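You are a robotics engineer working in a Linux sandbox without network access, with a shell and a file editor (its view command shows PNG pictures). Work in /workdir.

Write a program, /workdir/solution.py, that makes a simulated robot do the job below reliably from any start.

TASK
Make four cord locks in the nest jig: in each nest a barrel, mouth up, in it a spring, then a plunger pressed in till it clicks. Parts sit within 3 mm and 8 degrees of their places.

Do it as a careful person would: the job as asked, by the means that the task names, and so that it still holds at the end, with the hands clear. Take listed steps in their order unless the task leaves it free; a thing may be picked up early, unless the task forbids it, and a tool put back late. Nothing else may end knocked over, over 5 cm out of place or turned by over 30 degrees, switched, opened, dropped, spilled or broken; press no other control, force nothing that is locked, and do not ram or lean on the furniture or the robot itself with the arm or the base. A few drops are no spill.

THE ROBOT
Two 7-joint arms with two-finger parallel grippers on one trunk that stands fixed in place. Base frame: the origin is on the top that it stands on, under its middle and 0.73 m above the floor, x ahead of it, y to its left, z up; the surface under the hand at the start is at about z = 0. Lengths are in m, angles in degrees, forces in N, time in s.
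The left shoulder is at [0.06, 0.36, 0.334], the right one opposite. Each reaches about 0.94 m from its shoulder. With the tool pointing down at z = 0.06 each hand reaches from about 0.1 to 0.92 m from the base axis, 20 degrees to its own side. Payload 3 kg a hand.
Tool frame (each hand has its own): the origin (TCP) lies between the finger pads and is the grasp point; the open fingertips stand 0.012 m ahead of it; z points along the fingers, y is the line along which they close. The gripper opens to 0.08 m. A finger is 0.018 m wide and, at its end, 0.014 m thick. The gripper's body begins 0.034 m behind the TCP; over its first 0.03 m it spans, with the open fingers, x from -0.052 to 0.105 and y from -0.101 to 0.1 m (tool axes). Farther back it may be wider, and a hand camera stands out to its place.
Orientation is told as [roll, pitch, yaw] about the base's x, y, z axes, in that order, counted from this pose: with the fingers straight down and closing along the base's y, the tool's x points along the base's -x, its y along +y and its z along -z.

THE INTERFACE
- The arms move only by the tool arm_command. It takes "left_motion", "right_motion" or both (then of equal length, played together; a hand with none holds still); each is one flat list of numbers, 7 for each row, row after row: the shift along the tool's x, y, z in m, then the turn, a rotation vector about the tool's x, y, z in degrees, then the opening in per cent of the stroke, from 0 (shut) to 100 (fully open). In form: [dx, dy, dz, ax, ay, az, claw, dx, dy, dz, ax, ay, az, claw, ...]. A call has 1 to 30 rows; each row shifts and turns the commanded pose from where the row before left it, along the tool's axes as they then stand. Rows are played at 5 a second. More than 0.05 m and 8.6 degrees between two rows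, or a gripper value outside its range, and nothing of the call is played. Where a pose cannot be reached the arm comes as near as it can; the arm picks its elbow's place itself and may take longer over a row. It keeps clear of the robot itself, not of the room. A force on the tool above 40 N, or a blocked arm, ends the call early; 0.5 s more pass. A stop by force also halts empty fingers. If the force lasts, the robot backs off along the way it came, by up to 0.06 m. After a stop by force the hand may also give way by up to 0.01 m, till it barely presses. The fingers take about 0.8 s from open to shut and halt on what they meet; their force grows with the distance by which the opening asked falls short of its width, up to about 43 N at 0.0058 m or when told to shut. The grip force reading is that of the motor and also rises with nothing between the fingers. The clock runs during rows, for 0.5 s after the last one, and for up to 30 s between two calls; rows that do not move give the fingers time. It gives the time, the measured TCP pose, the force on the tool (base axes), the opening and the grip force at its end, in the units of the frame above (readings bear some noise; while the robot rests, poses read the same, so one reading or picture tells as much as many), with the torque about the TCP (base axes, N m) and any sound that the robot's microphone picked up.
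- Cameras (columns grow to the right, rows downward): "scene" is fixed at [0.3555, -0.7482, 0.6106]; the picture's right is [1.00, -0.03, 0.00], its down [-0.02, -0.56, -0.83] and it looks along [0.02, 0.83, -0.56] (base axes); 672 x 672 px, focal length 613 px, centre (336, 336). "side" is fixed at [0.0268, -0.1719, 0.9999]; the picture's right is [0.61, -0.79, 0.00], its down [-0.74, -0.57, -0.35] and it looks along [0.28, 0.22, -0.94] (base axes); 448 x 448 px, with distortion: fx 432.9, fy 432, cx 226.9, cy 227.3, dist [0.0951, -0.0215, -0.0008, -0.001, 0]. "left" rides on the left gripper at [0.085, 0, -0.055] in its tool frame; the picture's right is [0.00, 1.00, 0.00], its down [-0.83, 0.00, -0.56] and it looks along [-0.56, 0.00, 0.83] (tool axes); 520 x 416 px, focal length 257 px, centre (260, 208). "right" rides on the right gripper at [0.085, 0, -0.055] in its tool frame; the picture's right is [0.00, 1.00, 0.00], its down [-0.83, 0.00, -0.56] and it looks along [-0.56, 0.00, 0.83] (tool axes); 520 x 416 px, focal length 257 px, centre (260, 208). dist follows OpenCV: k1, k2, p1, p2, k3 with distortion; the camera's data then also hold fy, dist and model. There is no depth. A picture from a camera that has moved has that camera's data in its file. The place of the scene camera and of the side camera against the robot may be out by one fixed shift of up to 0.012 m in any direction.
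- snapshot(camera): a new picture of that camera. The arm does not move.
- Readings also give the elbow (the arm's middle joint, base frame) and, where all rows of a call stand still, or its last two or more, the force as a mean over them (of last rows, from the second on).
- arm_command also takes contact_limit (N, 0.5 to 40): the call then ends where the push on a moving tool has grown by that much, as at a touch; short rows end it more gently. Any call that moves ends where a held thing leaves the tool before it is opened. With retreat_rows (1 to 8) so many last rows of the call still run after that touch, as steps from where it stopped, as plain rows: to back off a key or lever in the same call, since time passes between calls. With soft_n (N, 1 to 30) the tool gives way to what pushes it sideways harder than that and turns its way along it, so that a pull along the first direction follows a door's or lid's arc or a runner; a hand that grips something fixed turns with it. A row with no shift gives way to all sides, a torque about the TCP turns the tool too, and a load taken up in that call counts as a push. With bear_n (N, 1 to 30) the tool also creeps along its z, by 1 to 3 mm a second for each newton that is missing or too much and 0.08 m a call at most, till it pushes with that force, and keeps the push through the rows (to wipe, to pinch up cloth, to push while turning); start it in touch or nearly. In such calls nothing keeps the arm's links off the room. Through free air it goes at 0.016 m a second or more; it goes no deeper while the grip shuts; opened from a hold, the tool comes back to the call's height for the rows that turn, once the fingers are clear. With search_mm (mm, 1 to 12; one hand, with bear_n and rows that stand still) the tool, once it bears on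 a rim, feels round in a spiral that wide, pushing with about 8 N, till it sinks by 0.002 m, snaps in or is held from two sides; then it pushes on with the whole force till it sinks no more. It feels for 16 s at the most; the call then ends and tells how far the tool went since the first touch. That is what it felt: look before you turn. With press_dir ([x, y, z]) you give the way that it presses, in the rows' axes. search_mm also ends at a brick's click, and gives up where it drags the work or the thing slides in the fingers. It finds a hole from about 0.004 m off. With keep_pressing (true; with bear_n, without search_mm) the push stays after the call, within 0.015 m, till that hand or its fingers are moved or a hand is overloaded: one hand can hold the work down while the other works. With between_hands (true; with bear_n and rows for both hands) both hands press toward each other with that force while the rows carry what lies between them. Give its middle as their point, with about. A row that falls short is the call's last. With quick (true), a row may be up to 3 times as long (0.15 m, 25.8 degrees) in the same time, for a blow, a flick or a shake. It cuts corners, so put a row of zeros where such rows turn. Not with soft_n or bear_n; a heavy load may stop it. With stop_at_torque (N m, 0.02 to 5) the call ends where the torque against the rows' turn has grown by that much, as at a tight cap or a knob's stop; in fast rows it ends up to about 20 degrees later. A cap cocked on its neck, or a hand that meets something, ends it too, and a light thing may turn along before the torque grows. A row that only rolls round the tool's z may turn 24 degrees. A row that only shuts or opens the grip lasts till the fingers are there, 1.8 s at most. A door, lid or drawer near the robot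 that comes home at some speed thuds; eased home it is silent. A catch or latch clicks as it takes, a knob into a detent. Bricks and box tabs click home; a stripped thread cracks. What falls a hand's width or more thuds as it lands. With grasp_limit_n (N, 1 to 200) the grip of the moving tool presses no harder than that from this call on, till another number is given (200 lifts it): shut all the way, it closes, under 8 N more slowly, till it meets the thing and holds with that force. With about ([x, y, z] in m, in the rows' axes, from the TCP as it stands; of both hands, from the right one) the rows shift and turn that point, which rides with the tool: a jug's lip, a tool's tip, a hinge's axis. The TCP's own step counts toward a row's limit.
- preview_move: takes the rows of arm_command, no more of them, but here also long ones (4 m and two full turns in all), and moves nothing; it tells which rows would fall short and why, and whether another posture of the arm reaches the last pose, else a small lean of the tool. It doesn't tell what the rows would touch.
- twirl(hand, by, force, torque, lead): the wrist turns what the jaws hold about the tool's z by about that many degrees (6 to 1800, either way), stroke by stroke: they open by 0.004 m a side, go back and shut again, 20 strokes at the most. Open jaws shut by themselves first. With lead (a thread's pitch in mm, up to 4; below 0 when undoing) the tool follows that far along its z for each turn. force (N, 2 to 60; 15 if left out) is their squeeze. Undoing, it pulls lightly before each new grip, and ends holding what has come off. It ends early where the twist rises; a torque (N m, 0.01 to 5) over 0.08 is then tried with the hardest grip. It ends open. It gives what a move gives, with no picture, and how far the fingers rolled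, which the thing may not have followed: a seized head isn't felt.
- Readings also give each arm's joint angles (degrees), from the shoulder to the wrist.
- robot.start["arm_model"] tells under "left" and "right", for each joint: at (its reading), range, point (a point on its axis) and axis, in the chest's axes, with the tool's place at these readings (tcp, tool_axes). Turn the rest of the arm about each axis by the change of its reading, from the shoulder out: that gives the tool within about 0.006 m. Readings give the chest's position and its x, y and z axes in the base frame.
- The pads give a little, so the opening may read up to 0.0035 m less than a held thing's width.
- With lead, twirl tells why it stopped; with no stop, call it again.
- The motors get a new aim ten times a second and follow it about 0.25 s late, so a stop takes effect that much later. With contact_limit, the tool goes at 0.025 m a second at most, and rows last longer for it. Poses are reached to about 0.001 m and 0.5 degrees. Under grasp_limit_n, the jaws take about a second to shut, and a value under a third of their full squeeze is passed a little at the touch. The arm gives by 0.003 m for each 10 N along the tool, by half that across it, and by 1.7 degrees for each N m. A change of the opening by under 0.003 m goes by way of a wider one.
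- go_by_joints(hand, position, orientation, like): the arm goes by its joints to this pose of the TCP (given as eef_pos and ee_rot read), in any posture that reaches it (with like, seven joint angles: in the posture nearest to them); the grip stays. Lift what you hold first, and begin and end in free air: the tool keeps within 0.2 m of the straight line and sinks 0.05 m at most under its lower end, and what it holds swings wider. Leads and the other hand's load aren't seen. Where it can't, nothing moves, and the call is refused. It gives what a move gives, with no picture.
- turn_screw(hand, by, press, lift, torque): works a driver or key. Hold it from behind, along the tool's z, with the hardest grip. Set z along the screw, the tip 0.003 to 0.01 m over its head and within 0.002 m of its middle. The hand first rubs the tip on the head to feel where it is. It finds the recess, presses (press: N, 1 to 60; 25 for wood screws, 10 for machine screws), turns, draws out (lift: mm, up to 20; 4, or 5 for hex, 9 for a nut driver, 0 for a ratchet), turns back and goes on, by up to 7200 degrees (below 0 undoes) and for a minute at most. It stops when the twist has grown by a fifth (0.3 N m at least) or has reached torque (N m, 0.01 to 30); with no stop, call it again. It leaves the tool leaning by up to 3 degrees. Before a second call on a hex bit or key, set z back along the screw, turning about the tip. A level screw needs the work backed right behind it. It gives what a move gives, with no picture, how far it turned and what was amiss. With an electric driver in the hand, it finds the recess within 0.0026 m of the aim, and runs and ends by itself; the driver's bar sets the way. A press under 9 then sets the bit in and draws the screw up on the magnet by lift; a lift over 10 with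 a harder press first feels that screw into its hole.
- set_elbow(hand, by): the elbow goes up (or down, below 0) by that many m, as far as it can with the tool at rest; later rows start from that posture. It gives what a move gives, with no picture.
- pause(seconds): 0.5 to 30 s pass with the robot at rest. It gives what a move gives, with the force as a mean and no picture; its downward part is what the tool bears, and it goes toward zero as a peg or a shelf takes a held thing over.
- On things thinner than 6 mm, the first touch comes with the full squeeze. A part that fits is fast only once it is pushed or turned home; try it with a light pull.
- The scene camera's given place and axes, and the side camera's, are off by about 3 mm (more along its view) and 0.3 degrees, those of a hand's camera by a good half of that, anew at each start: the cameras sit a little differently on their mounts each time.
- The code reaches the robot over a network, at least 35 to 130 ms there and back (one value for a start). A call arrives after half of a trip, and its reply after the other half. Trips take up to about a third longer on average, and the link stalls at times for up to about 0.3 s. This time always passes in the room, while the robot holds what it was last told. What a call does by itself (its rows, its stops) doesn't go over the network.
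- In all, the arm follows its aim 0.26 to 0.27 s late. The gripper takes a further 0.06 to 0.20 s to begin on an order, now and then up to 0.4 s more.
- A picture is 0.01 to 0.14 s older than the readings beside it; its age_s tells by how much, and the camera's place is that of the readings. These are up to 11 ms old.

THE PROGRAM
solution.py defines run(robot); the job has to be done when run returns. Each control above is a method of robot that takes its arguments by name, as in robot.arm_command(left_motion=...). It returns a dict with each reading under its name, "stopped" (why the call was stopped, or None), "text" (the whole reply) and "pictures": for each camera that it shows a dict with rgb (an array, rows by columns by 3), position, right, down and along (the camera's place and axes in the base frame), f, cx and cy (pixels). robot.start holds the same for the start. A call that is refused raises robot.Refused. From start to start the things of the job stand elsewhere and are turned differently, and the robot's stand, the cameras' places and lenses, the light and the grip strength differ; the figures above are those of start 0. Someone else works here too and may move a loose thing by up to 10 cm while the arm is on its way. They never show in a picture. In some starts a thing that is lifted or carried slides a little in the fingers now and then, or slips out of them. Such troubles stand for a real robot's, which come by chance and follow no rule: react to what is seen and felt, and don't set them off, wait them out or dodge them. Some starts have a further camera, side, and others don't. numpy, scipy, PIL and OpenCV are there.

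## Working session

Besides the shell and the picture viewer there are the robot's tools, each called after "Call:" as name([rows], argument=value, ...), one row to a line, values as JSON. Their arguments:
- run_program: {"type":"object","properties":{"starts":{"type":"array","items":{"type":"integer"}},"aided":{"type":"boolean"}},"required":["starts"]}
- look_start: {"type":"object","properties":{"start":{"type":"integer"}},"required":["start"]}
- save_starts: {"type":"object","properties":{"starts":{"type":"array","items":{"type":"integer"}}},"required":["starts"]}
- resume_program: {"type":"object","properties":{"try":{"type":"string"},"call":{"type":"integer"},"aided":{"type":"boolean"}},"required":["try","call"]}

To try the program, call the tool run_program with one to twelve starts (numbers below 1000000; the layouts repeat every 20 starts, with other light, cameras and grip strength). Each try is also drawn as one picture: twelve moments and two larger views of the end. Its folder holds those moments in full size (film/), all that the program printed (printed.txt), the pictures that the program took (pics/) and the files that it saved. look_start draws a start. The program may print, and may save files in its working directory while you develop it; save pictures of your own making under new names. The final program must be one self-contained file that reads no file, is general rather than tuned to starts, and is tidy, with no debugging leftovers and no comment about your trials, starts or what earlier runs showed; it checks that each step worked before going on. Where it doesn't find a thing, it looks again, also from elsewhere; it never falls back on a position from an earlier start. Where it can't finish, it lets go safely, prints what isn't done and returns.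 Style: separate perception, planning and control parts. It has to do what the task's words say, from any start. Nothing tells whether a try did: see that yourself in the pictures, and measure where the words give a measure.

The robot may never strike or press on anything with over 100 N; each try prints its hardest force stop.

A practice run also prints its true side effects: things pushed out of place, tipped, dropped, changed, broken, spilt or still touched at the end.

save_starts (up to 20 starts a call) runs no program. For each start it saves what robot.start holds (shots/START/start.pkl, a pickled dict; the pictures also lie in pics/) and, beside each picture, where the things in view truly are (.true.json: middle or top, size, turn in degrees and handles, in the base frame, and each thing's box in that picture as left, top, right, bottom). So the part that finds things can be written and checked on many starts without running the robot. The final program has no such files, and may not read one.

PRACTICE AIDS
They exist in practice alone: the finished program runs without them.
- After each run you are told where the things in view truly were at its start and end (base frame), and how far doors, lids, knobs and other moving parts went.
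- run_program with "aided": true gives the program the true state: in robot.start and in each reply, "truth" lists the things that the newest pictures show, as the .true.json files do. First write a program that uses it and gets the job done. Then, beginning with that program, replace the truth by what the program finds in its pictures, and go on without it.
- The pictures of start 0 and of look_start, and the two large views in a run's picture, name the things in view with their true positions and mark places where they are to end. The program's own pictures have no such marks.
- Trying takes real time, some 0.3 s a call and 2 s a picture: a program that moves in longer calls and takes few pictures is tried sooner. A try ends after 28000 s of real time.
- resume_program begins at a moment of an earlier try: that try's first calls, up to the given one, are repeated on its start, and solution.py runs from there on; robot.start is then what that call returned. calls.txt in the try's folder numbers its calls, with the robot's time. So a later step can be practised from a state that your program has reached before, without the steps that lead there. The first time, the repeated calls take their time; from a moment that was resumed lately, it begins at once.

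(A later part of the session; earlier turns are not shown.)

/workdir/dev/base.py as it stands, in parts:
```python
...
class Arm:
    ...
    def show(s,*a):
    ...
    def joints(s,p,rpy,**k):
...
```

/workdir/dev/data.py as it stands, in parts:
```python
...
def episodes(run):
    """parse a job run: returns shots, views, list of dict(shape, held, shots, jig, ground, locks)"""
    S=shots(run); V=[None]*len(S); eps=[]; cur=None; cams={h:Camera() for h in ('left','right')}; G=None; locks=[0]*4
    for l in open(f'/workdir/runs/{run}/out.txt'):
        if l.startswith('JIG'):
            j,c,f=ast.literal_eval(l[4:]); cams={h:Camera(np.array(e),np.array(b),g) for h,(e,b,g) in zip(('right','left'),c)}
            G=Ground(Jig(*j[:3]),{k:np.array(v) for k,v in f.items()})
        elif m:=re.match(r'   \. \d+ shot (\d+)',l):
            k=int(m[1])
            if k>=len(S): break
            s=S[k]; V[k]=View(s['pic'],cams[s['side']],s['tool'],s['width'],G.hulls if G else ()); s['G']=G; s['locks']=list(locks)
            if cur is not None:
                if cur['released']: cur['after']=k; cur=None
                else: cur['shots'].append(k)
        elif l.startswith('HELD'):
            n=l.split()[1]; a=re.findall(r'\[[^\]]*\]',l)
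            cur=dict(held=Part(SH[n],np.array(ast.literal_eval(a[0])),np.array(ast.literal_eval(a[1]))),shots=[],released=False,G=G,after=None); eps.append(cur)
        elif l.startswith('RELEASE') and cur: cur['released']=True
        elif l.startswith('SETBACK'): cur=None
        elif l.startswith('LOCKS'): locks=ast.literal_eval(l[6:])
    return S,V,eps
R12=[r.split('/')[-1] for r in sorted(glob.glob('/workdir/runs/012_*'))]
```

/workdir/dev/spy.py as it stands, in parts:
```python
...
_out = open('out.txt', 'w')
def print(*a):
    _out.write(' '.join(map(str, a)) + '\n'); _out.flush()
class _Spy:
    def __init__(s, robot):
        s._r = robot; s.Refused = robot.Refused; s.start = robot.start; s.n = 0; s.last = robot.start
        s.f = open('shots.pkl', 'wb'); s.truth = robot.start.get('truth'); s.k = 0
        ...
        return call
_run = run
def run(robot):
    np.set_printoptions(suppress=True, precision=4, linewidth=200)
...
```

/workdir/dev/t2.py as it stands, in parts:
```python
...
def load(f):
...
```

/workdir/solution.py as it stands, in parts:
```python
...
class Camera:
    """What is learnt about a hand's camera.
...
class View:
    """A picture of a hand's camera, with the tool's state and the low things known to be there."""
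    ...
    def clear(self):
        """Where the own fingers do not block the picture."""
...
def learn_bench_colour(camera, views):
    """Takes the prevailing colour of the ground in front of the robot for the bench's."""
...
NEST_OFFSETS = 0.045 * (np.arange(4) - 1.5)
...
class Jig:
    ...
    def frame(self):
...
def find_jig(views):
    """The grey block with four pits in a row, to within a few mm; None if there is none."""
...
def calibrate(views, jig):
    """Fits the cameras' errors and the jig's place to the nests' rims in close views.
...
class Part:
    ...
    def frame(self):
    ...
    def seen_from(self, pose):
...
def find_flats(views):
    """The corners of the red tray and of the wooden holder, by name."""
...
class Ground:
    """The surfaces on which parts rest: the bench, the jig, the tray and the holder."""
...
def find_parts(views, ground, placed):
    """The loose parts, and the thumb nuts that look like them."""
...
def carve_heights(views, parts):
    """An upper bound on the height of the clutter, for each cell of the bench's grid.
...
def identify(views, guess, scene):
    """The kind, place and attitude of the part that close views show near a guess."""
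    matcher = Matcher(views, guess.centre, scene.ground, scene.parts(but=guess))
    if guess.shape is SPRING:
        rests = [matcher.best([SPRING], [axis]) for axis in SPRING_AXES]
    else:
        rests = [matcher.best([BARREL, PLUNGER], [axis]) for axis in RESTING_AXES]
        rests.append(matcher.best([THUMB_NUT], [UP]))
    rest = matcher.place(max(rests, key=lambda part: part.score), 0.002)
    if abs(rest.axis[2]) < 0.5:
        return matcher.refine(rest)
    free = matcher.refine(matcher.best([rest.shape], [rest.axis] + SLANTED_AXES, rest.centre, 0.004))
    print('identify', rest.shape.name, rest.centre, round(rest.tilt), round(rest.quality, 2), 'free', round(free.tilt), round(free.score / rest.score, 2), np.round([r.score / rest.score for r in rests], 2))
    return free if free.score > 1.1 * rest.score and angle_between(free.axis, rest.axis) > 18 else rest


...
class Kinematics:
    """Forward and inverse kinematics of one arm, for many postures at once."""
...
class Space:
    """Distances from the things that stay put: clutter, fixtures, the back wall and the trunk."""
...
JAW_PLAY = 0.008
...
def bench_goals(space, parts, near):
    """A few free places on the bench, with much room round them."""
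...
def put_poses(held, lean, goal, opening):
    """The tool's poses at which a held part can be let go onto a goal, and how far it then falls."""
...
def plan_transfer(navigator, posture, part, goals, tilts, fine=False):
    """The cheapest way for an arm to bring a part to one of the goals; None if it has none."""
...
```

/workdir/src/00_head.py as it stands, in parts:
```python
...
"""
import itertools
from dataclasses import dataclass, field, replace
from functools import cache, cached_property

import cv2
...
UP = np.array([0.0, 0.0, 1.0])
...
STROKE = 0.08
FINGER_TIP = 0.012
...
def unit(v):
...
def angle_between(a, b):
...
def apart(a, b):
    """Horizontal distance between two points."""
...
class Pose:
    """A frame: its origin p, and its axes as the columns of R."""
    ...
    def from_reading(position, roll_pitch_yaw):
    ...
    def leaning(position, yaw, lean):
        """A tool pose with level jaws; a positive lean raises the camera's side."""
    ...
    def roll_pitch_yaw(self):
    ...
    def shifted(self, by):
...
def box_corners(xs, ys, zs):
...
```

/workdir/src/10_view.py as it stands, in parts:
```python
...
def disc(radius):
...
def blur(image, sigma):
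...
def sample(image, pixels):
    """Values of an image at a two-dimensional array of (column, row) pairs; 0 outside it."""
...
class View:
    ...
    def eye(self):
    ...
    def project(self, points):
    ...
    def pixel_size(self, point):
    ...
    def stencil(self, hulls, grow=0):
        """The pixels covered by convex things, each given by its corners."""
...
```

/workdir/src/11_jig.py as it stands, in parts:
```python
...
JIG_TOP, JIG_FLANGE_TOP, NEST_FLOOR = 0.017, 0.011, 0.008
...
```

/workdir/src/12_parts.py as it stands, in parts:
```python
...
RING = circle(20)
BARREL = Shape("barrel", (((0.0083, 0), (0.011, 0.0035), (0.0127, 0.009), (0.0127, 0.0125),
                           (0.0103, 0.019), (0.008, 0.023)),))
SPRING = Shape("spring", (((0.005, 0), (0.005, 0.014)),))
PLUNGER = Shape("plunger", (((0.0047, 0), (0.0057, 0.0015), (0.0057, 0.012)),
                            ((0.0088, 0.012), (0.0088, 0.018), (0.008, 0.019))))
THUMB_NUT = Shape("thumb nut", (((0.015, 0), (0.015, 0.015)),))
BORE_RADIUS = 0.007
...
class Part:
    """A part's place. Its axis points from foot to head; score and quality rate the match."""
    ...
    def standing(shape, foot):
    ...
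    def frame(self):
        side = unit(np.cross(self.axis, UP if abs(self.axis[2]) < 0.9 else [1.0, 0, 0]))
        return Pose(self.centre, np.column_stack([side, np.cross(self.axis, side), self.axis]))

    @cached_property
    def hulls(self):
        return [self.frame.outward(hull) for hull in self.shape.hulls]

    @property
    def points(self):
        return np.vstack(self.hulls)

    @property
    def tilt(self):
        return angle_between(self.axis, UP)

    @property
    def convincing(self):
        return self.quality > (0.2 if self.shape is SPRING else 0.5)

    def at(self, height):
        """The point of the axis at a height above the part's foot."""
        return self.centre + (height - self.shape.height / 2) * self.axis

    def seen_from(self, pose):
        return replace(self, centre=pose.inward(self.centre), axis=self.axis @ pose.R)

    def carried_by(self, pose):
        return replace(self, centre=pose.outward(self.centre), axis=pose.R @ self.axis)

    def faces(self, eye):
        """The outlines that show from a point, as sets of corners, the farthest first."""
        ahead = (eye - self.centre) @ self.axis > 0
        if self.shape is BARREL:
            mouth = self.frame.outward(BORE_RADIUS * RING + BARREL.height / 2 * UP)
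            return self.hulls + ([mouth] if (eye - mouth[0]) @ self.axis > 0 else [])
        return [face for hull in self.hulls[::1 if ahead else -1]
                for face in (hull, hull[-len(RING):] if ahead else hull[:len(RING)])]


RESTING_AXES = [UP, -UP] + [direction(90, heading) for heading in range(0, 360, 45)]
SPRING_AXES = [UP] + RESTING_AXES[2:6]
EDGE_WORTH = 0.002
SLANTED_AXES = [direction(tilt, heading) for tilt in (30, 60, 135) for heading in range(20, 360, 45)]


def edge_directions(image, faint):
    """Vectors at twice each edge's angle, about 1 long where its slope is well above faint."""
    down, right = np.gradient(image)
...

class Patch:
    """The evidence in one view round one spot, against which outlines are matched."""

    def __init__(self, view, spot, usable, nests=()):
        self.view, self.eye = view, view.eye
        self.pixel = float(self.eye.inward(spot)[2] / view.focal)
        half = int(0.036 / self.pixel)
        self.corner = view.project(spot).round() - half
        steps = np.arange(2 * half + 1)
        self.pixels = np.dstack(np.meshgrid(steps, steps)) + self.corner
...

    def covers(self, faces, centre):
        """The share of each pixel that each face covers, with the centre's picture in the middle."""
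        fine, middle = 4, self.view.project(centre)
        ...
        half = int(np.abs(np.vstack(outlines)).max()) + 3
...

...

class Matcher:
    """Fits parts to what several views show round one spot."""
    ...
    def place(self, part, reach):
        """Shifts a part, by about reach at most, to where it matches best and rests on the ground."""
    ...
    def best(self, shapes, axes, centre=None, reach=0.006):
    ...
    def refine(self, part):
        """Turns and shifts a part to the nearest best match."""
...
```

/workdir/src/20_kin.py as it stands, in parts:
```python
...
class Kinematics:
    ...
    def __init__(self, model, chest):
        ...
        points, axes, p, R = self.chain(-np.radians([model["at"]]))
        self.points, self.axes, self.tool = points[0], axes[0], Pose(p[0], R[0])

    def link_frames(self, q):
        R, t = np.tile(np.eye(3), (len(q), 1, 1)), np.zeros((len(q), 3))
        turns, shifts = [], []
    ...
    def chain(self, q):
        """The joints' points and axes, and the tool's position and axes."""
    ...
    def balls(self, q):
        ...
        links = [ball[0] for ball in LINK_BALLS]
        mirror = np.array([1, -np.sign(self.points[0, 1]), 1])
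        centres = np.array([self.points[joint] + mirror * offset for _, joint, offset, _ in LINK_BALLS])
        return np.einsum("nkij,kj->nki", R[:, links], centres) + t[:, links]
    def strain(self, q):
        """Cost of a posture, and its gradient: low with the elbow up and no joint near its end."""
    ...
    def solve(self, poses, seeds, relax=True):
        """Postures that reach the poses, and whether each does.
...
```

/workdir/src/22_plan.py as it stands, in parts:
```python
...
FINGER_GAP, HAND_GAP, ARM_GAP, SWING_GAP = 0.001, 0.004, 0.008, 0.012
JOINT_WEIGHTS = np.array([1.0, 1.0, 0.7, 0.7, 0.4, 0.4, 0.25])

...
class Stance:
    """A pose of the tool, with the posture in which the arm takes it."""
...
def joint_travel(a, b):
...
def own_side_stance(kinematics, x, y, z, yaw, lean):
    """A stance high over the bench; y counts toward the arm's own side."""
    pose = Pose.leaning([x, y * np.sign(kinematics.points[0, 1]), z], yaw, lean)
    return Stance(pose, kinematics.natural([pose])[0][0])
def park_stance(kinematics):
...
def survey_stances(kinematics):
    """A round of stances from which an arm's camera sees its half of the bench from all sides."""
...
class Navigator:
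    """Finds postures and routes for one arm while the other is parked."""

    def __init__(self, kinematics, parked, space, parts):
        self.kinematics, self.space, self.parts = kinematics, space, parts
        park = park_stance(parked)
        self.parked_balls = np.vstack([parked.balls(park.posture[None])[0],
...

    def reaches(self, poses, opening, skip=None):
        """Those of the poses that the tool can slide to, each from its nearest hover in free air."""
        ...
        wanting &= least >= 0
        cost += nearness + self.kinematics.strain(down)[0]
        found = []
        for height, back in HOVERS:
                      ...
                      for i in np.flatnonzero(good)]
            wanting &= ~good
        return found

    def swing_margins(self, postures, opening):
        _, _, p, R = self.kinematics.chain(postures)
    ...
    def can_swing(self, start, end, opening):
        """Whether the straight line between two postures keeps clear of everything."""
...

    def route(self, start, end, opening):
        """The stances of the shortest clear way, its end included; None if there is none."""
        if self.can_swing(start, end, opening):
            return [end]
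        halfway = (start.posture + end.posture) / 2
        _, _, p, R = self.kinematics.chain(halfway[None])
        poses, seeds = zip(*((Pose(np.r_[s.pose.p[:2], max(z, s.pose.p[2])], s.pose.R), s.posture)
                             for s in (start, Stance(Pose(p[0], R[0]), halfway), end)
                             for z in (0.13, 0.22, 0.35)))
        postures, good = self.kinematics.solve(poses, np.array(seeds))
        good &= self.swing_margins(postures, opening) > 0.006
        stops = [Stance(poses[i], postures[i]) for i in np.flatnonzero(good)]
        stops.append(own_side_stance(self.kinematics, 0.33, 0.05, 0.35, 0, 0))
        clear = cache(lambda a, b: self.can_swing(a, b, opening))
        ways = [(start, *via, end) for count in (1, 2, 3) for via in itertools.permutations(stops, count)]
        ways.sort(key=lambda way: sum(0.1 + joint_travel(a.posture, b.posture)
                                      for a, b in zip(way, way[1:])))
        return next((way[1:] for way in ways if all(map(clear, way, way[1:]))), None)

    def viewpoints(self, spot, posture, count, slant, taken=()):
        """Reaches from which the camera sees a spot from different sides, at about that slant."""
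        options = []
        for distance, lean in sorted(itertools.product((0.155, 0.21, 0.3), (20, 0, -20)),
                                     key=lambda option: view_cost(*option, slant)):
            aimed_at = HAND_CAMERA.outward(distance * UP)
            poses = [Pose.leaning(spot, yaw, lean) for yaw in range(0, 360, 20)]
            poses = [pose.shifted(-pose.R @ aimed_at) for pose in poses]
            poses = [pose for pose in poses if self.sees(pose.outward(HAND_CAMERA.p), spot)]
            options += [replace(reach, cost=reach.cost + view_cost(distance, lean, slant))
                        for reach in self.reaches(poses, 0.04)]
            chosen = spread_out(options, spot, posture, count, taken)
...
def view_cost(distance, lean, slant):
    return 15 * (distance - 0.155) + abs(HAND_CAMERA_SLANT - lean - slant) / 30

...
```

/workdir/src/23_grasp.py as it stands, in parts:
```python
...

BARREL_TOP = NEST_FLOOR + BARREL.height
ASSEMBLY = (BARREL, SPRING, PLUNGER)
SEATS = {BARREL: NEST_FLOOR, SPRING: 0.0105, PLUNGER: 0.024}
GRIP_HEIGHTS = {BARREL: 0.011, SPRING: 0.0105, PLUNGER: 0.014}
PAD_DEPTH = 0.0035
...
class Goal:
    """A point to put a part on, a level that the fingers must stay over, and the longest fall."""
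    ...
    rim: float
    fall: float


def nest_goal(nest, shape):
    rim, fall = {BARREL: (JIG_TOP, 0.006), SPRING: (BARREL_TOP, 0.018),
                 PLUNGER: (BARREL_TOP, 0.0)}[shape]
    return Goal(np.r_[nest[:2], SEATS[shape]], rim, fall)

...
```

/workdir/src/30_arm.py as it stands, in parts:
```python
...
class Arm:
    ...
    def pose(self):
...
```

```bash
cd /workdir && cp -r src v/src_012 && cat > src/14_close.py <<'E'


# ---- Close looks ----------------------------------------------------------------------

ASSEMBLY = (BARREL, SPRING, PLUNGER)
SEATS = {BARREL: NEST_FLOOR, SPRING: 0.0105, PLUNGER: 0.024}
BARREL_TOP = NEST_FLOOR + BARREL.height
# A nest's stage is the number of parts in it, and one more once the plunger has clicked.
UNPRESSED, FINISHED = 3, 4
SURE_QUALITY = {BARREL: 1.0, SPRING: 0.27, PLUNGER: 0.8, THUMB_NUT: 0.5}


def seated(shape, nest):
    return Part.standing(shape, np.r_[nest[:2], SEATS[shape]])


@dataclass
class Scene:
    """All that is known of the bench."""
    ground: Ground
    clutter: np.ndarray
    loose: list
    stages: list

    @property
    def nests(self):
        return self.ground.jig.nests()

    def parts(self, but=None):
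        fitted = [seated(shape, nest) for nest, stage in zip(self.nests, self.stages)
                  for shape in ASSEMBLY[:stage]]
        return [part for part in self.loose if part is not but] + fitted


def identify(views, guess, scene):
    """The kind, place and attitude of the part that close views show near a guess."""
    matcher = Matcher(views, guess.centre, scene.ground, scene.parts(but=guess))
    centre = matcher.place(guess, 0.012).centre
    if guess.shape is SPRING:
        rests = [matcher.best([SPRING], SPRING_AXES, centre)]
    else:
        rests = [matcher.best([BARREL, PLUNGER], RESTING_AXES, centre),
                 matcher.best([THUMB_NUT], [UP], centre)]
    rest = matcher.place(max(rests, key=lambda part: part.score), 0.002)
    if abs(rest.axis[2]) < 0.5:
        rest = matcher.refine(rest)
    free = matcher.refine(matcher.best([rest.shape], [rest.axis] + SLANTED_AXES, rest.centre, 0.004))
    return free if free.score > 1.1 * rest.score and angle_between(free.axis, rest.axis) > 18 else rest


def relocate(views, part, scene):
    return Matcher(views, part.centre, scene.ground, scene.parts(but=part)).place(part, 0.005)


def count_in_nest(view, nest, load=None):
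    """How many parts a view shows in a nest; None if it has no good sight of it."""
    barrel, spring, plunger = (seated(shape, nest) for shape in ASSEMBLY)
    top = barrel.at(BARREL.height)
    outline = view.stencil([barrel.centre + 0.9 * (barrel.points - barrel.centre)])
    hidden = ~view.clear | view.stencil(load.carried_by(view.tool).hulls if load else [], grow=4)
    if (angle_between(unit(view.eye.p - top), UP) > 44 or view.pixel_size(top) > 0.001
            or sample(~hidden, view.project(barrel.points[None])).min() < 1 or hidden[outline].any()):
        return None
    grey, mouth = view.grey, view.stencil([top + 0.8 * BORE_RADIUS * RING])
    body = grey[outline & ~view.stencil([top + BORE_RADIUS * RING], grow=1)]
    steel = np.percentile(sample(grey, view.project(nest + 0.021 * RING[None])), 75)
    if np.percentile(body, 75) > 0.43 * steel:
        return 0
    if np.percentile(grey[mouth], 10) > 0.65 * np.median(body):
        patch = Patch(view, plunger.centre, view.clear, [nest])
        return 3 if patch.outline_quality(plunger) > 0.45 else 0
    return 2 if grey[mouth & view.stencil(spring.hulls)].mean() > 0.36 * np.median(body) else 1


def count_by_vote(views, nest):
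    counts = [count for view in views if (count := count_in_nest(view, nest)) is not None]
    return max(counts, key=counts.count, default=None)


def barrel_is_upright(views, nest, ground):
    matcher = Matcher(views, seated(BARREL, nest).centre, ground)
    return matcher.best([BARREL], RESTING_AXES + SLANTED_AXES, reach=0.002).tilt == 0


def sag(views, load):
    """How far a held part seems to have slid down in the fingers, seen against several backgrounds."""
    view = views[-1]
    part = load.carried_by(view.tool)
    patches = [Patch(replace(view, picture={**view.picture, "rgb": other.picture["rgb"]}),
                     part.centre, view.clear) for other in views]
    patch = patches[-1]
    if load.shape is SPRING:
        lines = np.min([other.thin_lines for other in patches], 0)
        usual = np.median(lines[sample(view.stencil(part.hulls), patch.pixels) > 0]) + 1e-3
        terms = [(np.clip(2 * lines / usual - 1, -1, 0.7) * patch.usable, np.max(patch.covers(part), 0))]
    else:
        terms = zip(np.mean([other.edges for other in patches], 0), drawn_edges(patch.covers(part)))
    drops = np.linspace(-0.007, 0.007, 57)
    pixels = view.project(part.centre - drops[None, :, None] * UP) - patch.corner
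    return drops[sample(correlate(terms), pixels).argmax()]
E
python - <<'E'
p='/workdir/src/12_parts.py'; s=open(p).read()
a=s.index("    def covers(self"); b=s.index("class Matcher")
s=s[:a]+'''    @property
    def thin_lines(self):
        light, bar = np.log(sample(self.view.grey, self.pixels) + 30), np.ones((7, 1))
        return blur(cv2.morphologyEx(light, cv2.MORPH_CLOSE, bar)
                    - cv2.morphologyEx(light, cv2.MORPH_OPEN, bar), 1.2)

    def covers(self, part):
        """The share of each pixel that each of a part's faces covers, with its centre in the middle."""
        fine, middle = 4, self.view.project(part.centre)
        outlines = [self.view.project(face) - middle for face in part.faces(self.eye.p)]
        half = int(np.abs(np.vstack(outlines)).max()) + 3
        size, covers = 2 * half + 1, []
        for outline in outlines:
            canvas = np.zeros((size * fine, size * fine), np.uint8)
            corners = np.round(((outline + half + 0.5) * fine - 0.5) * 16).astype(np.int32)
            cv2.fillConvexPoly(canvas, cv2.convexHull(corners), 255, shift=4)
            covers.append(cv2.resize(canvas, (size, size), interpolation=cv2.INTER_AREA))
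        return np.float32(covers) / 255

    def scores(self, part):
        """The evidence (m2) that a part covers, for each pixel as its centre; and its seen area."""
        covers = self.covers(part)
        outline = covers.max(0)
        if part.shape is SPRING:
            terms = [(self.wire, outline)]
        else:
            terms = [(self.plastic, outline), *zip(self.edges, drawn_edges(covers))]
            terms += [(self.bore, mouth) for mouth in covers[1:] if part.shape is BARREL]
        middle = self.view.project(part.centre) - self.corner
        seen = (cv2.getRectSubPix(self.usable, outline.shape, middle.tolist()) * outline).sum()
        return correlate(terms) * self.pixel ** 2, seen * self.pixel ** 2

    def outline_quality(self, part):
        """How well a part's edges alone match, within a few pixels of its place."""
        covers = self.covers(part)
        scores = cv2.dilate(correlate(zip(self.edges, drawn_edges(covers))), disc(0.0015 / self.pixel))
        middle = self.view.project(part.centre) - self.corner
        return sample(scores, middle[None, None]).item() / covers.max(0).sum()


'''+s[b:]
s=s.replace('''class Patch:
''','''def drawn_edges(covers):
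    """The edges of faces that are drawn one over another."""
    drawing = np.zeros_like(covers[0])
    for shade, cover in zip((1, 2, -1, 1), covers):
        drawing += cover * (shade - drawing)
    return edge_directions(drawing, 0.3)


def correlate(terms):
    return sum(cv2.filter2D(np.float32(evidence), -1, template, borderType=cv2.BORDER_CONSTANT)
               for evidence, template in terms)


class Patch:
''')
open(p,'w').write(s)

p='/workdir/src/22_plan.py'; s=open(p).read()
s=s.replace('''    def __init__(self, kinematics, parked, space, parts):
        self.kinematics, self.space, self.parts = kinematics, space, parts
''','''    def __init__(self, kinematics, parked, space, parts, shunned=()):
        self.kinematics, self.space, self.parts, self.shunned = kinematics, space, parts, shunned
''')
s=s.replace('''    def reaches(self, poses, opening, skip=None):''','''    def distrust(self, pose):
        """1 for each time that this pose went wrong, less for poses near it."""
        return sum(np.exp(-np.sum((pose.p - other.p) ** 2) / 0.03 ** 2 - 2 * np.sum((pose.R - other.R) ** 2))
                   for other in self.shunned)

    def reaches(self, poses, opening, skip=None):''')
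s=s.replace('''        cost += nearness + self.kinematics.strain(down)[0]
''','''        across = np.maximum(-p[:, 1] * self.kinematics.side - 0.05, 0)
        cost += nearness + self.kinematics.strain(down)[0] + 6 * across
''')
s=s.replace('''            wanting &= ~good
        return found
''','''            wanting &= ~good
        doubts = [self.distrust(reach.pose) + self.distrust(reach.hover.pose) for reach in found]
        return [replace(reach, cost=reach.cost + 8 * doubt) for reach, doubt in zip(found, doubts) if doubt < 0.9]
''')
a=s.index("    def route(self"); b=s.index("    def viewpoints")
s=s[:a]+'''    def route(self, start, end, opening):
        """The stances of the shortest clear way, its end included; None if there is none."""
        if self.can_swing(start, end, opening):
            return [end]
        halfway = (start.posture + end.posture) / 2
        _, _, p, R = self.kinematics.chain(halfway[None])
        middle = own_side_stance(self.kinematics, 0.33, 0.05, 0.35, 0, 0)
        poses, seeds = zip(*(
            (Pose(np.r_[s.pose.p[:2] + share * (middle.pose.p - s.pose.p)[:2], max(z, s.pose.p[2])], s.pose.R),
             s.posture)
            for s in (start, Stance(Pose(p[0], R[0]), halfway), end)
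            for z, share in ((0.13, 0), (0.22, 0), (0.35, 0), (0.1, 0.3), (0.15, 0.7))))
        postures, good = self.kinematics.solve(poses, np.array(seeds))
        good &= self.swing_margins(postures, opening) > 0.006
        stops = [Stance(poses[i], postures[i]) for i in np.flatnonzero(good)]
        stops += [middle, park_stance(self.kinematics), end]
        ways = [(0.0, [start])]
        while ways:
            ways.sort(key=lambda way: -way[0] - joint_travel(way[1][-1].posture, end.posture))
            length, way = ways.pop()
            last = way[-1]
            if last is start or (last in stops and self.can_swing(way[-2], last, opening)):
                if last is end:
                    return way[1:]
                stops = [stop for stop in stops if stop is not last]
                ways += [(length + 0.1 + joint_travel(last.posture, stop.posture), way + [stop])
                         for stop in stops]
        return None

'''+s[b:]
s=s.replace("y * np.sign(kinematics.points[0, 1])","y * kinematics.side")
open(p,'w').write(s)

p='/workdir/src/20_kin.py'; s=open(p).read()
s=s.replace('''        mirror = np.array([1, -np.sign(self.points[0, 1]), 1])
''','''        mirror = np.array([1, -self.side, 1])
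''')
s=s.replace('''Pose(p[0], R[0])

    def link_frames''','''Pose(p[0], R[0])
        self.side = np.sign(self.points[0, 1])

    def link_frames''')
open(p,'w').write(s)

p='/workdir/src/23_grasp.py'; s=open(p).read()
s=s.replace('''BARREL_TOP = NEST_FLOOR + BARREL.height
ASSEMBLY = (BARREL, SPRING, PLUNGER)
SEATS = {BARREL: NEST_FLOOR, SPRING: 0.0105, PLUNGER: 0.024}
''','')
s=s.replace('''    fall: float


def nest_goal(nest, shape):''','''    fall: float
    nest: int | None = None


def nest_goal(scene, nest, shape):''')
s=s.replace("return Goal(np.r_[nest[:2], SEATS[shape]], rim, fall)","return Goal(seated(shape, scene.nests[nest]).at(0), rim, fall, nest)")
open(p,'w').write(s)
E
cd dev; timeout 560 python t32.py 0 > ../v/o0.txt & timeout 560 python t32.py 1 > ../v/o1.txt; wait; cat ../v/o0.txt ../v/o1.txt | cut -c1-220
```

```text
008_start100 [ 0 37 33  2]
008_start104 [ 0 26 36  6]
008_start109 [ 0 33 35  3]
008_start113 [ 0 32 32  6]
008_start117 left plunger [ 0.491 -0.325  0.01 ] from [ 0.465 -0.325  0.092] [  0. -20.   0.] to [ 0.468 -0.325  0.092] [  0.  20. 180.] [  64.   59.   -3.   65.  -20.   48. -105.] 2.4
008_start117 [ 0 29 32  9]
012_start103 [ 0 33 37  2]
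012_start107 [ 0 37 28  6  1]
008_start102 [ 0 25 43  4]
008_start105 [ 0 42 29  1]
008_start111 [ 0 39 30  3]
008_start114 [ 0 23 43  4]
008_start118 [ 0 34 29  9]
012_start106 [ 0 35 34  3]
012_start108 [ 0 39 30  2]
```

```bash
cd /workdir && cat > src/24_task.py <<'E'


# ---- The order of work, and the choice of arm -----------------------------------------

TRIMS = (0.0, 0.004, 0.008)
STANDING_TILTS, LYING_TILTS = [0, 5, 9, 13], [96, 103, 110]


class Planner:
    """Decides what is done next and how. Its methods give None where they find no way."""

    def __init__(self, scene, arms):
        self.scene, self.arms = scene, arms
        self.space = cache(lambda trim: Space(scene.ground, scene.clutter, trim))

    def navigator(self, arm, trim=0.0):
        other, = (other for other in self.arms if other is not arm)
        return Navigator(arm.kinematics, other.kinematics, self.space(trim), self.scene.parts(), arm.shunned)

    def part_in_the_way(self):
        return next((part for part in self.scene.loose if part.shape in ASSEMBLY and any(
            apart(part.centre, nest) < 0.02 and stage == 0
            for nest, stage in zip(self.scene.nests, self.scene.stages))), None)

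    def likeliest(self, shape, trouble_spots):
        """The loose part that looks most like a shape; those that gave trouble come later."""
        def promise(part):
            return part.quality * 0.85 ** sum(apart(part.centre, spot) < 0.015 for spot in trouble_spots)

        return max((part for part in self.scene.loose if part.shape is shape), key=promise, default=None)

    def route(self, arm, end):
        park = park_stance(arm.kinematics)
        for trim, stances in itertools.product(TRIMS, ([arm.stance, end], [arm.stance, park, end])):
            navigator = self.navigator(arm, trim)
            legs = [navigator.route(a, b, arm.width) for a, b in zip(stances, stances[1:])]
            if all(legs):
                return sum(legs, [])
        return None

    def viewpoints(self, arms, spot, count, slant, taken, distances):
        """The arm that sees a spot best, with its viewpoints."""
        eyes = [view.eye.p for view in taken]
        options = [(arm, self.navigator(arm).viewpoints(spot, arm.posture, count, slant, eyes, distances))
                   for arm in arms]
        return min(options, key=lambda o: sum(reach.cost - 20 for reach in o[1]) + 1.5 * o[0].parked)

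    def transfer(self, part, nest):
        """An arm and its plan to bring a part into a nest, or else a step nearer to that.

        A part that doesn't stand upright is turned and put on the bench first; so is one that can
        only be taken in a way in which it can't be fitted. With no nest, the bench is the aim.
        """
        bench = bench_goals(self.space(0.0), self.scene.parts(but=part), part.centre)
        if nest is not None and part.tilt == 0:
            aim = [nest_goal(self.scene, nest, part.shape)], [0]
        else:
            aim = bench, STANDING_TILTS if part.tilt < 115 else LYING_TILTS
        for trim, (goals, tilts) in itertools.product(TRIMS, (aim, (bench, [part.tilt]))):
            options = [(arm, plan) for arm in self.arms if (plan := plan_transfer(
                self.navigator(arm, trim), arm.posture, part, goals, tilts, fine=trim > 0))]
            if options:
                return min(options, key=lambda o: o[1].cost + 0.6 * o[0].parked)
        return None

    def way_to_bench(self, arm):
        """A reach and a goal at which an arm can put its load down as it now hangs."""
        lean, opening = arm.aim.roll_pitch_yaw()[1], arm.width + JAW_PLAY
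        options = [(reach, goal) for goal in bench_goals(self.space(0.0), self.scene.parts(), arm.aim.p)
                   for reach in self.navigator(arm).reaches(put_poses(arm.load, lean, goal, opening)[0], opening)]
        options.sort(key=lambda o: o[0].cost + 0.3 * joint_travel(arm.posture, o[0].hover.posture))
        return next((o for o in options[:8] if self.route(arm, o[0].hover)), None)

    def fingertip_press(self, nest):
        """An arm and its reach to just over a plunger's cap, with shut fingers."""
        spot = seated(PLUNGER, self.scene.nests[nest]).at(PLUNGER.height + FINGER_TIP + 0.005)
        poses = [Pose.leaning(spot, yaw, 0) for yaw in range(0, 360, 15)]
        return min(((arm, reach) for arm in self.arms for reach in self.navigator(arm).reaches(poses, 0.0)),
                   key=lambda o: o[1].cost + 0.6 * o[0].parked, default=None)
E
cat > src/30_arm.py <<'E'


# ======================================================================================
# Control
# ======================================================================================

class Setback(Exception):
    """A step did not work out; it is tried again in another way."""


class Surprise(Setback):
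    """Things are not as they were last seen; the job goes on after a new survey."""


class Arm:
    """One arm with its gripper and camera: sends the commands and keeps the readings.

    aim is the commanded pose, stance the last one taken in free air, and load the part held,
    in the tool's frame. shunned lists the poses that went wrong lately.
    """

    def __init__(self, robot, side):
        self.robot, self.side = robot, side
        chest = Pose(np.array(robot.start["chest position"]), np.array(robot.start["chest axes"]).T)
        self.kinematics = Kinematics(robot.start["arm_model"][side], chest)
        self.camera = Camera()
        self.load, self.shunned, self.parked, self.heard_click = None, [], False, False
        self._read(robot.start)
        self._stay()
        self.opening = min(self.width, STROKE)

    @property
    def pose(self):
        return self.reading.shifted(self.camera.error[0])

    def _read(self, reply):
        self.reading = Pose.from_reading(reply[f"{self.side}_eef_pos"], reply[f"{self.side}_ee_rot"])
        self.posture = np.radians(reply[f"{self.side}_joint angles"])
        self.width = reply[f"{self.side}_gripper_width"]
        self.heard_click |= bool(re.search(r"^heard.*(snap|click)", reply["text"], re.MULTILINE))

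    def _stay(self):
        self.aim = self.pose
        self.stance = Stance(self.pose, self.posture)

    def _send(self, control, **arguments):
        try:
            reply = control(**arguments)
        except self.robot.Refused as refusal:
            raise Setback(f"a move was refused ({refusal})") from None
        self._read(reply)
        return reply

    def _play(self, rows, **options):
        motion = [float(x) for row in rows for x in (*row, 100 * self.opening / STROKE)]
        return self._send(self.robot.arm_command, **{f"{self.side}_motion": motion}, **options)

    def _check(self, reply):
        if self.load and (self.width < 0.005 or "left the tool" in (reply["stopped"] or "")):
            lost, self.load = self.load, None
            raise Surprise(f"the {lost.shape.name} slipped out of the fingers")
        if reply["stopped"]:
            raise Setback(f"a move ended early ({reply['stopped']})")
        if "out of reach" in reply["text"]:
            raise Setback("a pose was out of reach")

    def swing(self, stance):
        """Goes to a stance by the joints."""
        reply = self._send(self.robot.go_by_joints, hand=self.side,
                           position=(stance.pose.p - self.camera.error[0]).tolist(),
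                           orientation=stance.pose.roll_pitch_yaw().tolist(),
                           like=np.degrees(stance.posture).tolist())
        self.aim, self.stance = stance.pose, stance
        if reply["stopped"]:
            self._stay()
        self._check(reply)

    def slide(self, pose, step=0.02, touch=None):
        """Goes to a pose in a straight line; tells whether a touch of that force ended the move."""
        start, shift = self.aim, pose.p - self.aim.p
        turn = Rotation.from_matrix(start.R.T @ pose.R).as_rotvec()
        count = max(np.linalg.norm(shift) / step, np.degrees(np.linalg.norm(turn)) / 8)
        count = int(np.clip(np.ceil(count), 1, 30))
        axes = [start.R @ Rotation.from_rotvec(turn * i / count).as_matrix() for i in range(count)]
        rows = [[*(shift @ R / count), *np.degrees(turn / count)] for R in axes]
        reply = self._play(rows, **({"contact_limit": touch} if touch else {}))
        if touch and "as much as was asked" in (reply["stopped"] or ""):
            done = (self.pose.p - start.p) @ shift / max(shift @ shift, 1e-12)
            self.aim = Pose(start.p + np.clip(done, 0, 1) * shift, pose.R)
            return True
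        self.aim = self.pose if reply["stopped"] or "out of reach" in reply["text"] else pose
        self._check(reply)
        return False

    def settle(self, pose, tolerance):
        """Nudges the tool until it reads the given position."""
        for _ in range(6):
            miss = pose.p - self.pose.p
            if np.linalg.norm(miss) > 0.008:
                raise Setback("the hand did not get where it should")
            if np.linalg.norm(miss) < tolerance:
                break
            self.slide(self.aim.shifted(0.75 * miss))

    def retreat(self):
        """Slides back into free air."""
        if np.linalg.norm(self.stance.pose.p - self.aim.p) > 0.001:
            self.slide(self.stance.pose, 0.012)

    def grip(self, opening, squeeze=None):
        self.opening = min(opening, STROKE)
        self._play([np.zeros(6)], **({"grasp_limit_n": squeeze} if squeeze else {}))

    def let_go(self):
        self.load = None
        self.grip(self.width + JAW_PLAY)

    def look(self, low_things=()):
        picture = self.robot.snapshot(camera=self.side)["pictures"][self.side]
        return View(picture, self.camera, self.reading, self.width, low_things)
E
cat > src/31_job.py <<'E'


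SQUEEZES = {BARREL: 20, SPRING: 9, PLUNGER: 30}
HARMLESS_SAG = {BARREL: 0.004, SPRING: 0.0026, PLUNGER: 0.0021}
PRESSES = (8, 18)
MOST_SURVEYS, MOST_STEPS = 10, 60
SEARCH_SPOTS = box_corners((0.18, 0.4), (-0.33, -0.11, 0.11, 0.33), (0.0,))


class Job:
    """Carries the job out, one arm at a time, and checks each step."""

    def __init__(self, robot):
        self.arms = [Arm(robot, side) for side in ("right", "left")]
        self.scene = self.planner = None
        self.stages = [0] * len(NEST_OFFSETS)
        self.trouble_spots = []
        self.surveys = self.vain_surveys = self.regrips = 0

    # ---- Moving and looking ----

    def travel(self, arm, stance):
        for other in self.arms:
            if other is not arm:
                self.park(other)
        try:
            route = self.planner.route(arm, stance) if self.planner else [stance]
            if not route:
                raise Setback("there is no clear way")
            arm.parked = False
            for stop in route:
                arm.swing(stop)
        except Setback:
            arm.shunned.append(stance.pose)
            raise

    def park(self, arm):
        if not arm.parked:
            self.travel(arm, park_stance(arm.kinematics))
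            arm.parked = True

    def look(self, arm):
        return arm.look(self.scene.ground.hulls)

    def look_at(self, spot, count, slant, arms=None, taken=(), distances=VIEW_DISTANCES):
        arm, reaches = self.planner.viewpoints(arms or self.arms, spot, count, slant, taken, distances)
        views = []
        for reach in reaches:
            self.travel(arm, reach.hover)
            views.append(self.look(arm))
        return views

    def adopt(self, ground, views, loose):
        """Makes these findings the ones to plan with."""
        self.scene = Scene(ground, None, loose, self.stages)
        self.scene.clutter = carve_heights(views, self.scene.parts())
        self.planner = Planner(self.scene, self.arms)

    def overview(self):
        views = []
        for arm in self.arms:
            self.park(arm)
        for arm in self.arms:
            arm.grip(0.04)
            arm.parked = False
            for stance in survey_stances(arm.kinematics):
                arm.swing(stance)
                views.append(arm.look())
            arm.swing(park_stance(arm.kinematics))
            arm.parked = True
            learn_bench_colour(arm.camera, views)
        return views

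    def survey(self):
        """Finds the jig, what is in it, the loose parts and the clutter."""
        self.surveys += 1
        self.vain_surveys += 1
        views = self.overview()
        jig = find_jig(views)
        if jig is None:
            raise Surprise("the jig was not found")
        ground = Ground(jig, find_flats(views))
        self.adopt(ground, [replace(view, low_things=ground.hulls) for view in views], [])
        close = [view for arm in self.arms[::-1] for view in self.look_at(jig.nests().mean(0), 4, 14, [arm])]
        jig, misfit = calibrate(close, jig)
        if misfit > 0.4:
            raise Surprise("the jig does not look as it should from near")
        if self.vain_surveys > 1:
            slant = (34, 14, 54)[self.vain_surveys % 3]
            views += [view for spot in sorted(SEARCH_SPOTS, key=lambda spot: spot[1])
                      for view in self.look_at(spot, 2, slant, distances=VIEW_DISTANCES[1:])]
        ground = Ground(jig, find_flats(views))
        views, close = ([replace(view, low_things=ground.hulls) for view in some] for some in (views, close))
        self.take_stock(close, ground)
        fitted = Scene(ground, None, [], self.stages).parts()
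        self.adopt(ground, views + close, find_parts(views + close, ground, fitted))

    def take_stock(self, views, ground):
        """Brings the nests' stages in line with what the views show."""
        for index, nest in enumerate(ground.jig.nests()):
            count, stage = count_by_vote(views, nest), self.stages[index]
            if count not in (None, min(stage, UNPRESSED)) and (stage or barrel_is_upright(views, nest, ground)):
                self.stages[index] = count

    def examine(self, guess):
        """Looks at a part from near; gives its place and attitude, and the views."""
        views = self.look_at(guess.centre, 2, 34)
        if not views:
            raise Setback(f"the {guess.shape.name} cannot be looked at from near")
        part = identify(views, guess, self.scene)
        if part.tilt or part.shape is not guess.shape or part.quality < SURE_QUALITY[part.shape]:
            views += self.look_at(part.centre, 2, 54, taken=views)
            part = identify(views, guess, self.scene)
        if part.quality < SURE_QUALITY[part.shape]:
            raise Surprise(f"the {guess.shape.name} is not where it was seen")
        self.scene.loose[self.scene.loose.index(guess)] = part
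        return part, views

    def confirm(self, arm, nest, stage):
        """Checks that a nest shows the parts of a stage, if need be from further sides."""
        spot, count = self.scene.nests[nest], min(stage, UNPRESSED)
        if (count_in_nest(self.look(arm), spot) != count
                and count_by_vote(self.look_at(spot + 0.01 * UP, 3, 26), spot) != count):
            raise Surprise(f"the {ASSEMBLY[count - 1].name} does not sit in its place")
        self.stages[nest] = stage
        self.vain_surveys = self.regrips = 0
        for each in self.arms:
            each.shunned.clear()

    # ---- Handling parts ----

    def approach(self, arm, pose, reach):
        if arm.slide(pose, 0.01, touch=5):
            arm.shunned.append(reach.pose)
            raise Surprise("the hand touched something on its way")

    def pick_up(self, arm, plan, part, views):
        arm.grip(plan.grip.width + JAW_PLAY)
        self.travel(arm, plan.pick.hover)
        way = unit(plan.pick.hover.pose.p - plan.pick.pose.p)
        views = [view for view in views if view.camera is arm.camera]
        for short in (None, 0.03):
            if short:
                self.approach(arm, plan.pick.pose.shifted(short * way), plan.pick)
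            view = self.look(arm)
            seen = relocate([view], part, self.scene)
            if not short:
                views.append(view)
                if not seen.convincing or apart(seen.centre, part.centre) > 0.004:
                    raise Surprise(f"the {part.shape.name} is no longer where it was")
        seen = relocate(views, part, self.scene)
        pose = plan.pick.pose.shifted((seen.centre - part.centre) * [1, 1, 0])
        self.approach(arm, pose.shifted(0.001 * way), plan.pick)
        arm.settle(pose, 0.001)
        arm.grip(0.0, SQUEEZES[part.shape])
        if not -0.004 < arm.width - plan.grip.width < 0.0015:
            arm.shunned.append(plan.pick.pose)
            arm.grip(max(arm.width, plan.grip.width) + JAW_PLAY)
            raise Surprise(f"the fingers did not close on the {part.shape.name}")
        load = seen.seen_from(arm.pose)
        arm.load = replace(load, centre=load.centre * [1, 0, 1])
        self.scene.loose.remove(part)
        arm.retreat()

    def line_up(self, arm, reach, goal):
        """Brings the load to just over a goal; gives the way that is left, and the load's sag."""
        self.travel(arm, reach.hover)
        views = [self.look(arm)]
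        if goal.nest is not None and not self.regrips and count_in_nest(
                views[0], self.scene.nests[goal.nest], arm.load) not in (None, self.stages[goal.nest]):
            self.regrips += 1
            raise Surprise("the nest does not look as it was left")
        load = arm.load.carried_by(reach.pose)
        rise = max(goal.rim - load.points[:, 2].min(), 0) + 0.005
        over = reach.pose.shifted(np.r_[(goal.spot - load.centre)[:2], rise])
        arm.slide(over.shifted(0.001 * UP), 0.012)
        arm.settle(over, 0.0008)
        return rise, sag(views + [self.look(arm)], arm.load)

    def put_on_bench(self, arm, reach, goal):
        rise, slid = self.line_up(arm, reach, goal)
        if arm.slide(arm.aim.shifted((np.clip(slid, -0.001, 0.004) - rise) * UP), 0.003, touch=3):
            arm.slide(arm.aim.shifted(0.001 * UP))
        self.scene.loose.append(arm.load.carried_by(arm.pose))
        arm.let_go()
        arm.retreat()

    def fit(self, arm, reach, goal):
        """Puts the load into its nest, and presses it home if it is a plunger."""
        shape = arm.load.shape
        rise, slid = self.line_up(arm, reach, goal)
        if abs(slid) > HARMLESS_SAG[shape] and self.regrips < 2:
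            self.regrips += 1
            raise Setback(f"the {shape.name} has slid in the fingers")
        arm.heard_click = False
        touched = arm.slide(arm.aim.shifted(-rise * UP), touch=3)
        if touched and not arm.heard_click and arm.pose.p[2] - reach.pose.p[2] > 0.003 + max(slid, 0):
            arm.shunned.append(reach.pose)
            raise Surprise(f"the {shape.name} did not go in")
        if shape is PLUNGER:
            self.press(arm, 0.006)
        arm.let_go()
        arm.retreat()
        self.confirm(arm, goal.nest, self.stages[goal.nest] + 1 + (shape is PLUNGER and arm.heard_click))

    def press(self, arm, depth):
        """Presses down, first lightly and then harder, until a click is heard."""
        for force in PRESSES:
            if not arm.heard_click:
                arm.slide(arm.aim.shifted(-depth * UP), 0.002, touch=force)

    def press_with_fingertips(self, nest):
        arm, reach = self.planner.fingertip_press(nest) or self.no_way("press the plunger")
        arm.grip(0.0, SQUEEZES[PLUNGER])
        self.travel(arm, reach.hover)
        arm.heard_click = False
        arm.slide(reach.pose, 0.01, touch=3)
        self.press(arm, 0.012)
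        if not arm.heard_click:
            raise Surprise("the plunger did not click")
        arm.retreat()
        self.confirm(arm, nest, FINISHED)

    def handle(self, guess, nest):
        """Brings a part into a nest, or one step nearer to it."""
        self.trouble_spots.append(guess.centre)
        part, views = self.examine(guess)
        if part.shape is guess.shape:
            arm, plan = self.planner.transfer(part, nest) or self.no_way(f"take the {part.shape.name}")
            self.pick_up(arm, plan, part, views)
            put = self.put_on_bench if plan.goal.nest is None else self.fit
            put(arm, plan.put, plan.goal)
        self.trouble_spots.pop()

    def no_way(self, deed):
        for arm in self.arms:
            arm.shunned.clear()
        raise Surprise(f"no way was found to {deed}")

    # ---- The job as a whole ----

    def step(self):
        """Does the next thing: all barrels, then all springs, then the plungers. False if none is left."""
        if stray := self.planner.part_in_the_way():
            self.handle(stray, None)
            return True
        for stage, nest in sorted((stage, nest) for nest, stage in enumerate(self.stages) if stage < FINISHED):
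            if stage == UNPRESSED:
                self.press_with_fingertips(nest)
                return True
            if part := self.planner.likeliest(ASSEMBLY[stage], self.trouble_spots):
                self.handle(part, nest)
                return True
            if self.vain_surveys < 3:
                raise Surprise(f"a {ASSEMBLY[stage].name} is missing")
        return self.final_look()

    def final_look(self):
        """Tells whether the nests turn out to need more work."""
        before = list(self.stages)
        self.take_stock(self.look_at(self.scene.nests.mean(0), 3, 14), self.scene.ground)
        return self.stages != before

    def free_hand(self, arm):
        """Gets a hand out into free air, and anything that it holds safely down."""
        for _ in range(3):
            with suppress(Setback):
                arm.retreat()
                if arm.load and (way := self.planner.way_to_bench(arm)):
                    self.put_on_bench(arm, *way)
                if not arm.load:
                    return
        with suppress(Setback):
            if arm.load:
                arm.slide(arm.aim.shifted(-arm.aim.p[2] * UP), 0.003, touch=3)
            arm.let_go()
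            arm.retreat()

    def work(self):
        stale = True
        for _ in range(MOST_STEPS):
            try:
                if stale and self.surveys == MOST_SURVEYS:
                    return
                if stale:
                    self.survey()
                    stale = False
                if not self.step():
                    return
            except Setback as setback:
                print(f"Setback: {setback}.")
                stale |= isinstance(setback, Surprise)
                for arm in self.arms:
                    self.free_hand(arm)

    def run(self):
        for arm in self.arms:
            with suppress(Setback):
                arm.slide(arm.aim.shifted(max(0, 0.33 - arm.aim.p[2]) * UP))
                arm.slide(park_stance(arm.kinematics).pose, step=0.045)
            with suppress(Setback):
                arm.swing(park_stance(arm.kinematics))
            arm.parked = True
        self.work()
        for arm in self.arms:
            with suppress(Setback):
                self.park(arm)
        lacks = ("no barrel", "no spring", "no plunger", "a plunger that has not clicked")
        undone = [f"nest {nest + 1} has {lacks[stage]}" for nest, stage in enumerate(self.stages)
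                  if stage < FINISHED]
        print("Not done: " + "; ".join(undone) + "." if undone else "All four cord locks are made.")


def run(robot):
    Job(robot).run()
E
python - <<'E'
p='/workdir/src/22_plan.py'; s=open(p).read()
s=s.replace("def viewpoints(self, spot, posture, count, slant, taken=()):","def viewpoints(self, spot, posture, count, slant, taken=(), distances=VIEW_DISTANCES):")
s=s.replace("itertools.product((0.155, 0.21, 0.3), (20, 0, -20))","itertools.product(distances, (20, 0, -20))")
s=s.replace("JOINT_WEIGHTS = np","VIEW_DISTANCES = (0.155, 0.21, 0.3)\nJOINT_WEIGHTS = np")
s=s.replace("15 * (distance - 0.155)","15 * (distance - VIEW_DISTANCES[0])")
open(p,'w').write(s)
p='/workdir/src/00_head.py'; s=open(p).read()
s=s.replace("import itertools\n","import itertools\nimport re\nfrom contextlib import suppress\n")
open(p,'w').write(s)
p='/workdir/dev/spy.py'; s=open(p).read()
s=s.replace("_run = run\n",'''def _wrap(owner, name, after):
    f = getattr(owner, name) if owner else globals()[name]
    def g(*a, **k):
        r = f(*a, **k); after(r, *a); return r
    if owner: setattr(owner, name, g)
    else: globals()[name] = g
def _P(p): return '%s %s %s tilt %.0f q %.2f' % (p.shape.name, p.centre.round(4).tolist(), p.axis.round(3).tolist(), p.tilt, p.quality)
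def _adopt(r, job, ground, views, loose):
    if not loose: return
    jig = ground.jig
    print('JIG', [[float(x) for x in (jig.x, jig.y, jig.yaw, 0)], [[a.camera.error.tolist(), [float(x) for x in a.camera.bench_hue], float(a.camera.bench_grey)] for a in job.arms], {k: v.tolist() for k, v in ground.flats.items()}])
    for p in loose: print('found', _P(p))
    print('LOCKS', [min(3, int(x)) for x in job.stages])
    _pk.dump(dict(jig=(jig.x, jig.y, jig.yaw), flats=ground.flats, H=job.scene.clutter, F=[(f.shape.name, f.centre, f.axis) for f in job.scene.parts()]), open('world%d.pkl' % job.surveys, 'wb'))
_wrap(Job, 'adopt', _adopt)
_wrap(None, 'calibrate', lambda r, *a: print('misfit', round(r[1], 3)))
_wrap(None, 'identify', lambda r, v, *a: print('identify', len(v), _P(r)))
_wrap(None, 'relocate', lambda r, v, p, *a: print('relocate', len(v), ((r.centre - p.centre) * 1000).round(1), round(r.quality, 2)))
_wrap(None, 'sag', lambda r, v, l: print('sag', l.shape.name, round(r * 1000, 1)))
_wrap(None, 'count_in_nest', lambda r, v, n, l=None: print('   count', r, n[:2].round(3), 'load' if l else ''))
_wrap(Job, 'confirm', lambda r, job, *a: print('LOCKS', [min(3, int(x)) for x in job.stages]))
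_wrap(Planner, 'transfer', lambda r, s, p, n: print('plan', r and (r[0].side, 'lean', r[1].grip.lean, r[1].grip.pad_x, 'put', r[1].put.pose.roll_pitch_yaw().round().tolist(), r[1].goal.spot.round(3).tolist(), r[1].goal.nest, round(float(r[1].cost), 1))))
_retreat, _let = Arm.retreat, Arm.let_go
def _r2(arm):
    if arm.load is not None and getattr(arm, '_told', None) is not arm.load:
        arm._told = h = arm.load; print('HELD', h.shape.name, h.centre.round(5).tolist(), h.axis.round(4).tolist())
    _retreat(arm)
def _l2(arm): print('RELEASE'); _let(arm)
Arm.retreat, Arm.let_go = _r2, _l2
_run = run
''')
s=s.replace("""    _out.write(' '.join(map(str, a)) + '\\n'); _out.flush()
""","""    _out.write(' '.join(map(str, a)) + '\\n'); _out.flush()
    if str(a[0]).startswith(('Setback', 'Not done', 'All four')): __import__('builtins').print(str(a[0])[:110])
""")
open(p,'w').write(s)
p='/workdir/dev/data.py'; s=open(p).read()
s=s.replace("elif l.startswith('SETBACK'): cur=None","elif l.startswith('SETBACK') or 'slipped out' in l: cur=None")
open(p,'w').write(s)
E
cat src/*.py dev/spy.py > solution.py; mkdir -p /tmp/t && cd /tmp/t && python -c "exec(open('/workdir/solution.py').read())"; python -m pyflakes /workdir/solution.py 2>&1 | head
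cd /workdir/dev; cat > t34.py <<'E'
from data import *
import collections
C=collections.Counter()
for run in R12[int(sys.argv[1])::2]:
    S,V,eps=episodes(run)
    for e in eps:
        if len(e['shots'])<4 or not e['after']: continue
        k=e['shots'][2]; p=e['held'].carried_by(V[e['shots'][3]].tool); N=e['G'].jig.nests(); i=np.argmin([apart(n,p.centre) for n in N])
        if apart(N[i],p.centre)>.01: continue
        st=S[k]['locks'][i]
        C['pre',st,count_in_nest(V[k],N[i],e['held'])]+=1; C['post',st+1,count_in_nest(V[e['after']],N[i])]+=1
        s=sag([V[k],V[e['shots'][3]]],e['held'])
        if abs(s)>.0017: print(run,e['held'].shape.name,s)
    k=[k for k in range(18,26)]
    G=S[26]['G']; print(run,[count_by_vote([replace(V[j],camera=next(V[m].camera for m in range(26,len(S)) if S[m]['side']==S[j]['side'])) for j in k],n) for n in G.jig.nests()])
print(sorted(C.items(),key=str))
E
python t34.py 0 & python t34.py 1; wait
```

```text
python3.13: No module named pyflakes
012_start100 [0, 0, 0, 0]
012_start103 [0, 0, 0, 0]
012_start106 [0, 0, 0, 0]
012_start108 spring -0.0022500000000000003
012_start108 [0, 0, 0, 0]
012_start117 spring 0.0017500000000000007
012_start117 [0, 0, 0, 0]
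[(('post', 1, 1), 17), (('post', 1, None), 3), (('post', 2, 0), 1), (('post', 2, 2), 17), (('post', 2, None), 1), (('post', 3, 3), 10), (('post', 3, None), 1), (('pre', 0, 0), 17), (('pre', 0, None), 3), (('pre', 1, 1), 18), (('pre', 1, None), 1), (('pre', 2, 2), 10), (('pre', 2, None), 1)]
012_start102 [0, 0, 0, 0]
012_start105 barrel 0.00275
012_start105 [0, 0, 0, 0]
012_start107 [0, 0, 0, 0]
012_start111 [0, 0, 0, 0]
012_start118 barrel 0.00675
012_start118 [0, 0, 0, 0]
[(('post', 1, 1), 19), (('post', 1, 2), 1), (('post', 2, 2), 15), (('post', 2, None), 1), (('post', 3, 3), 6), (('pre', 0, 0), 19), (('pre', 0, None), 1), (('pre', 1, 1), 15), (('pre', 1, None), 1), (('pre', 2, 2), 6)]
```

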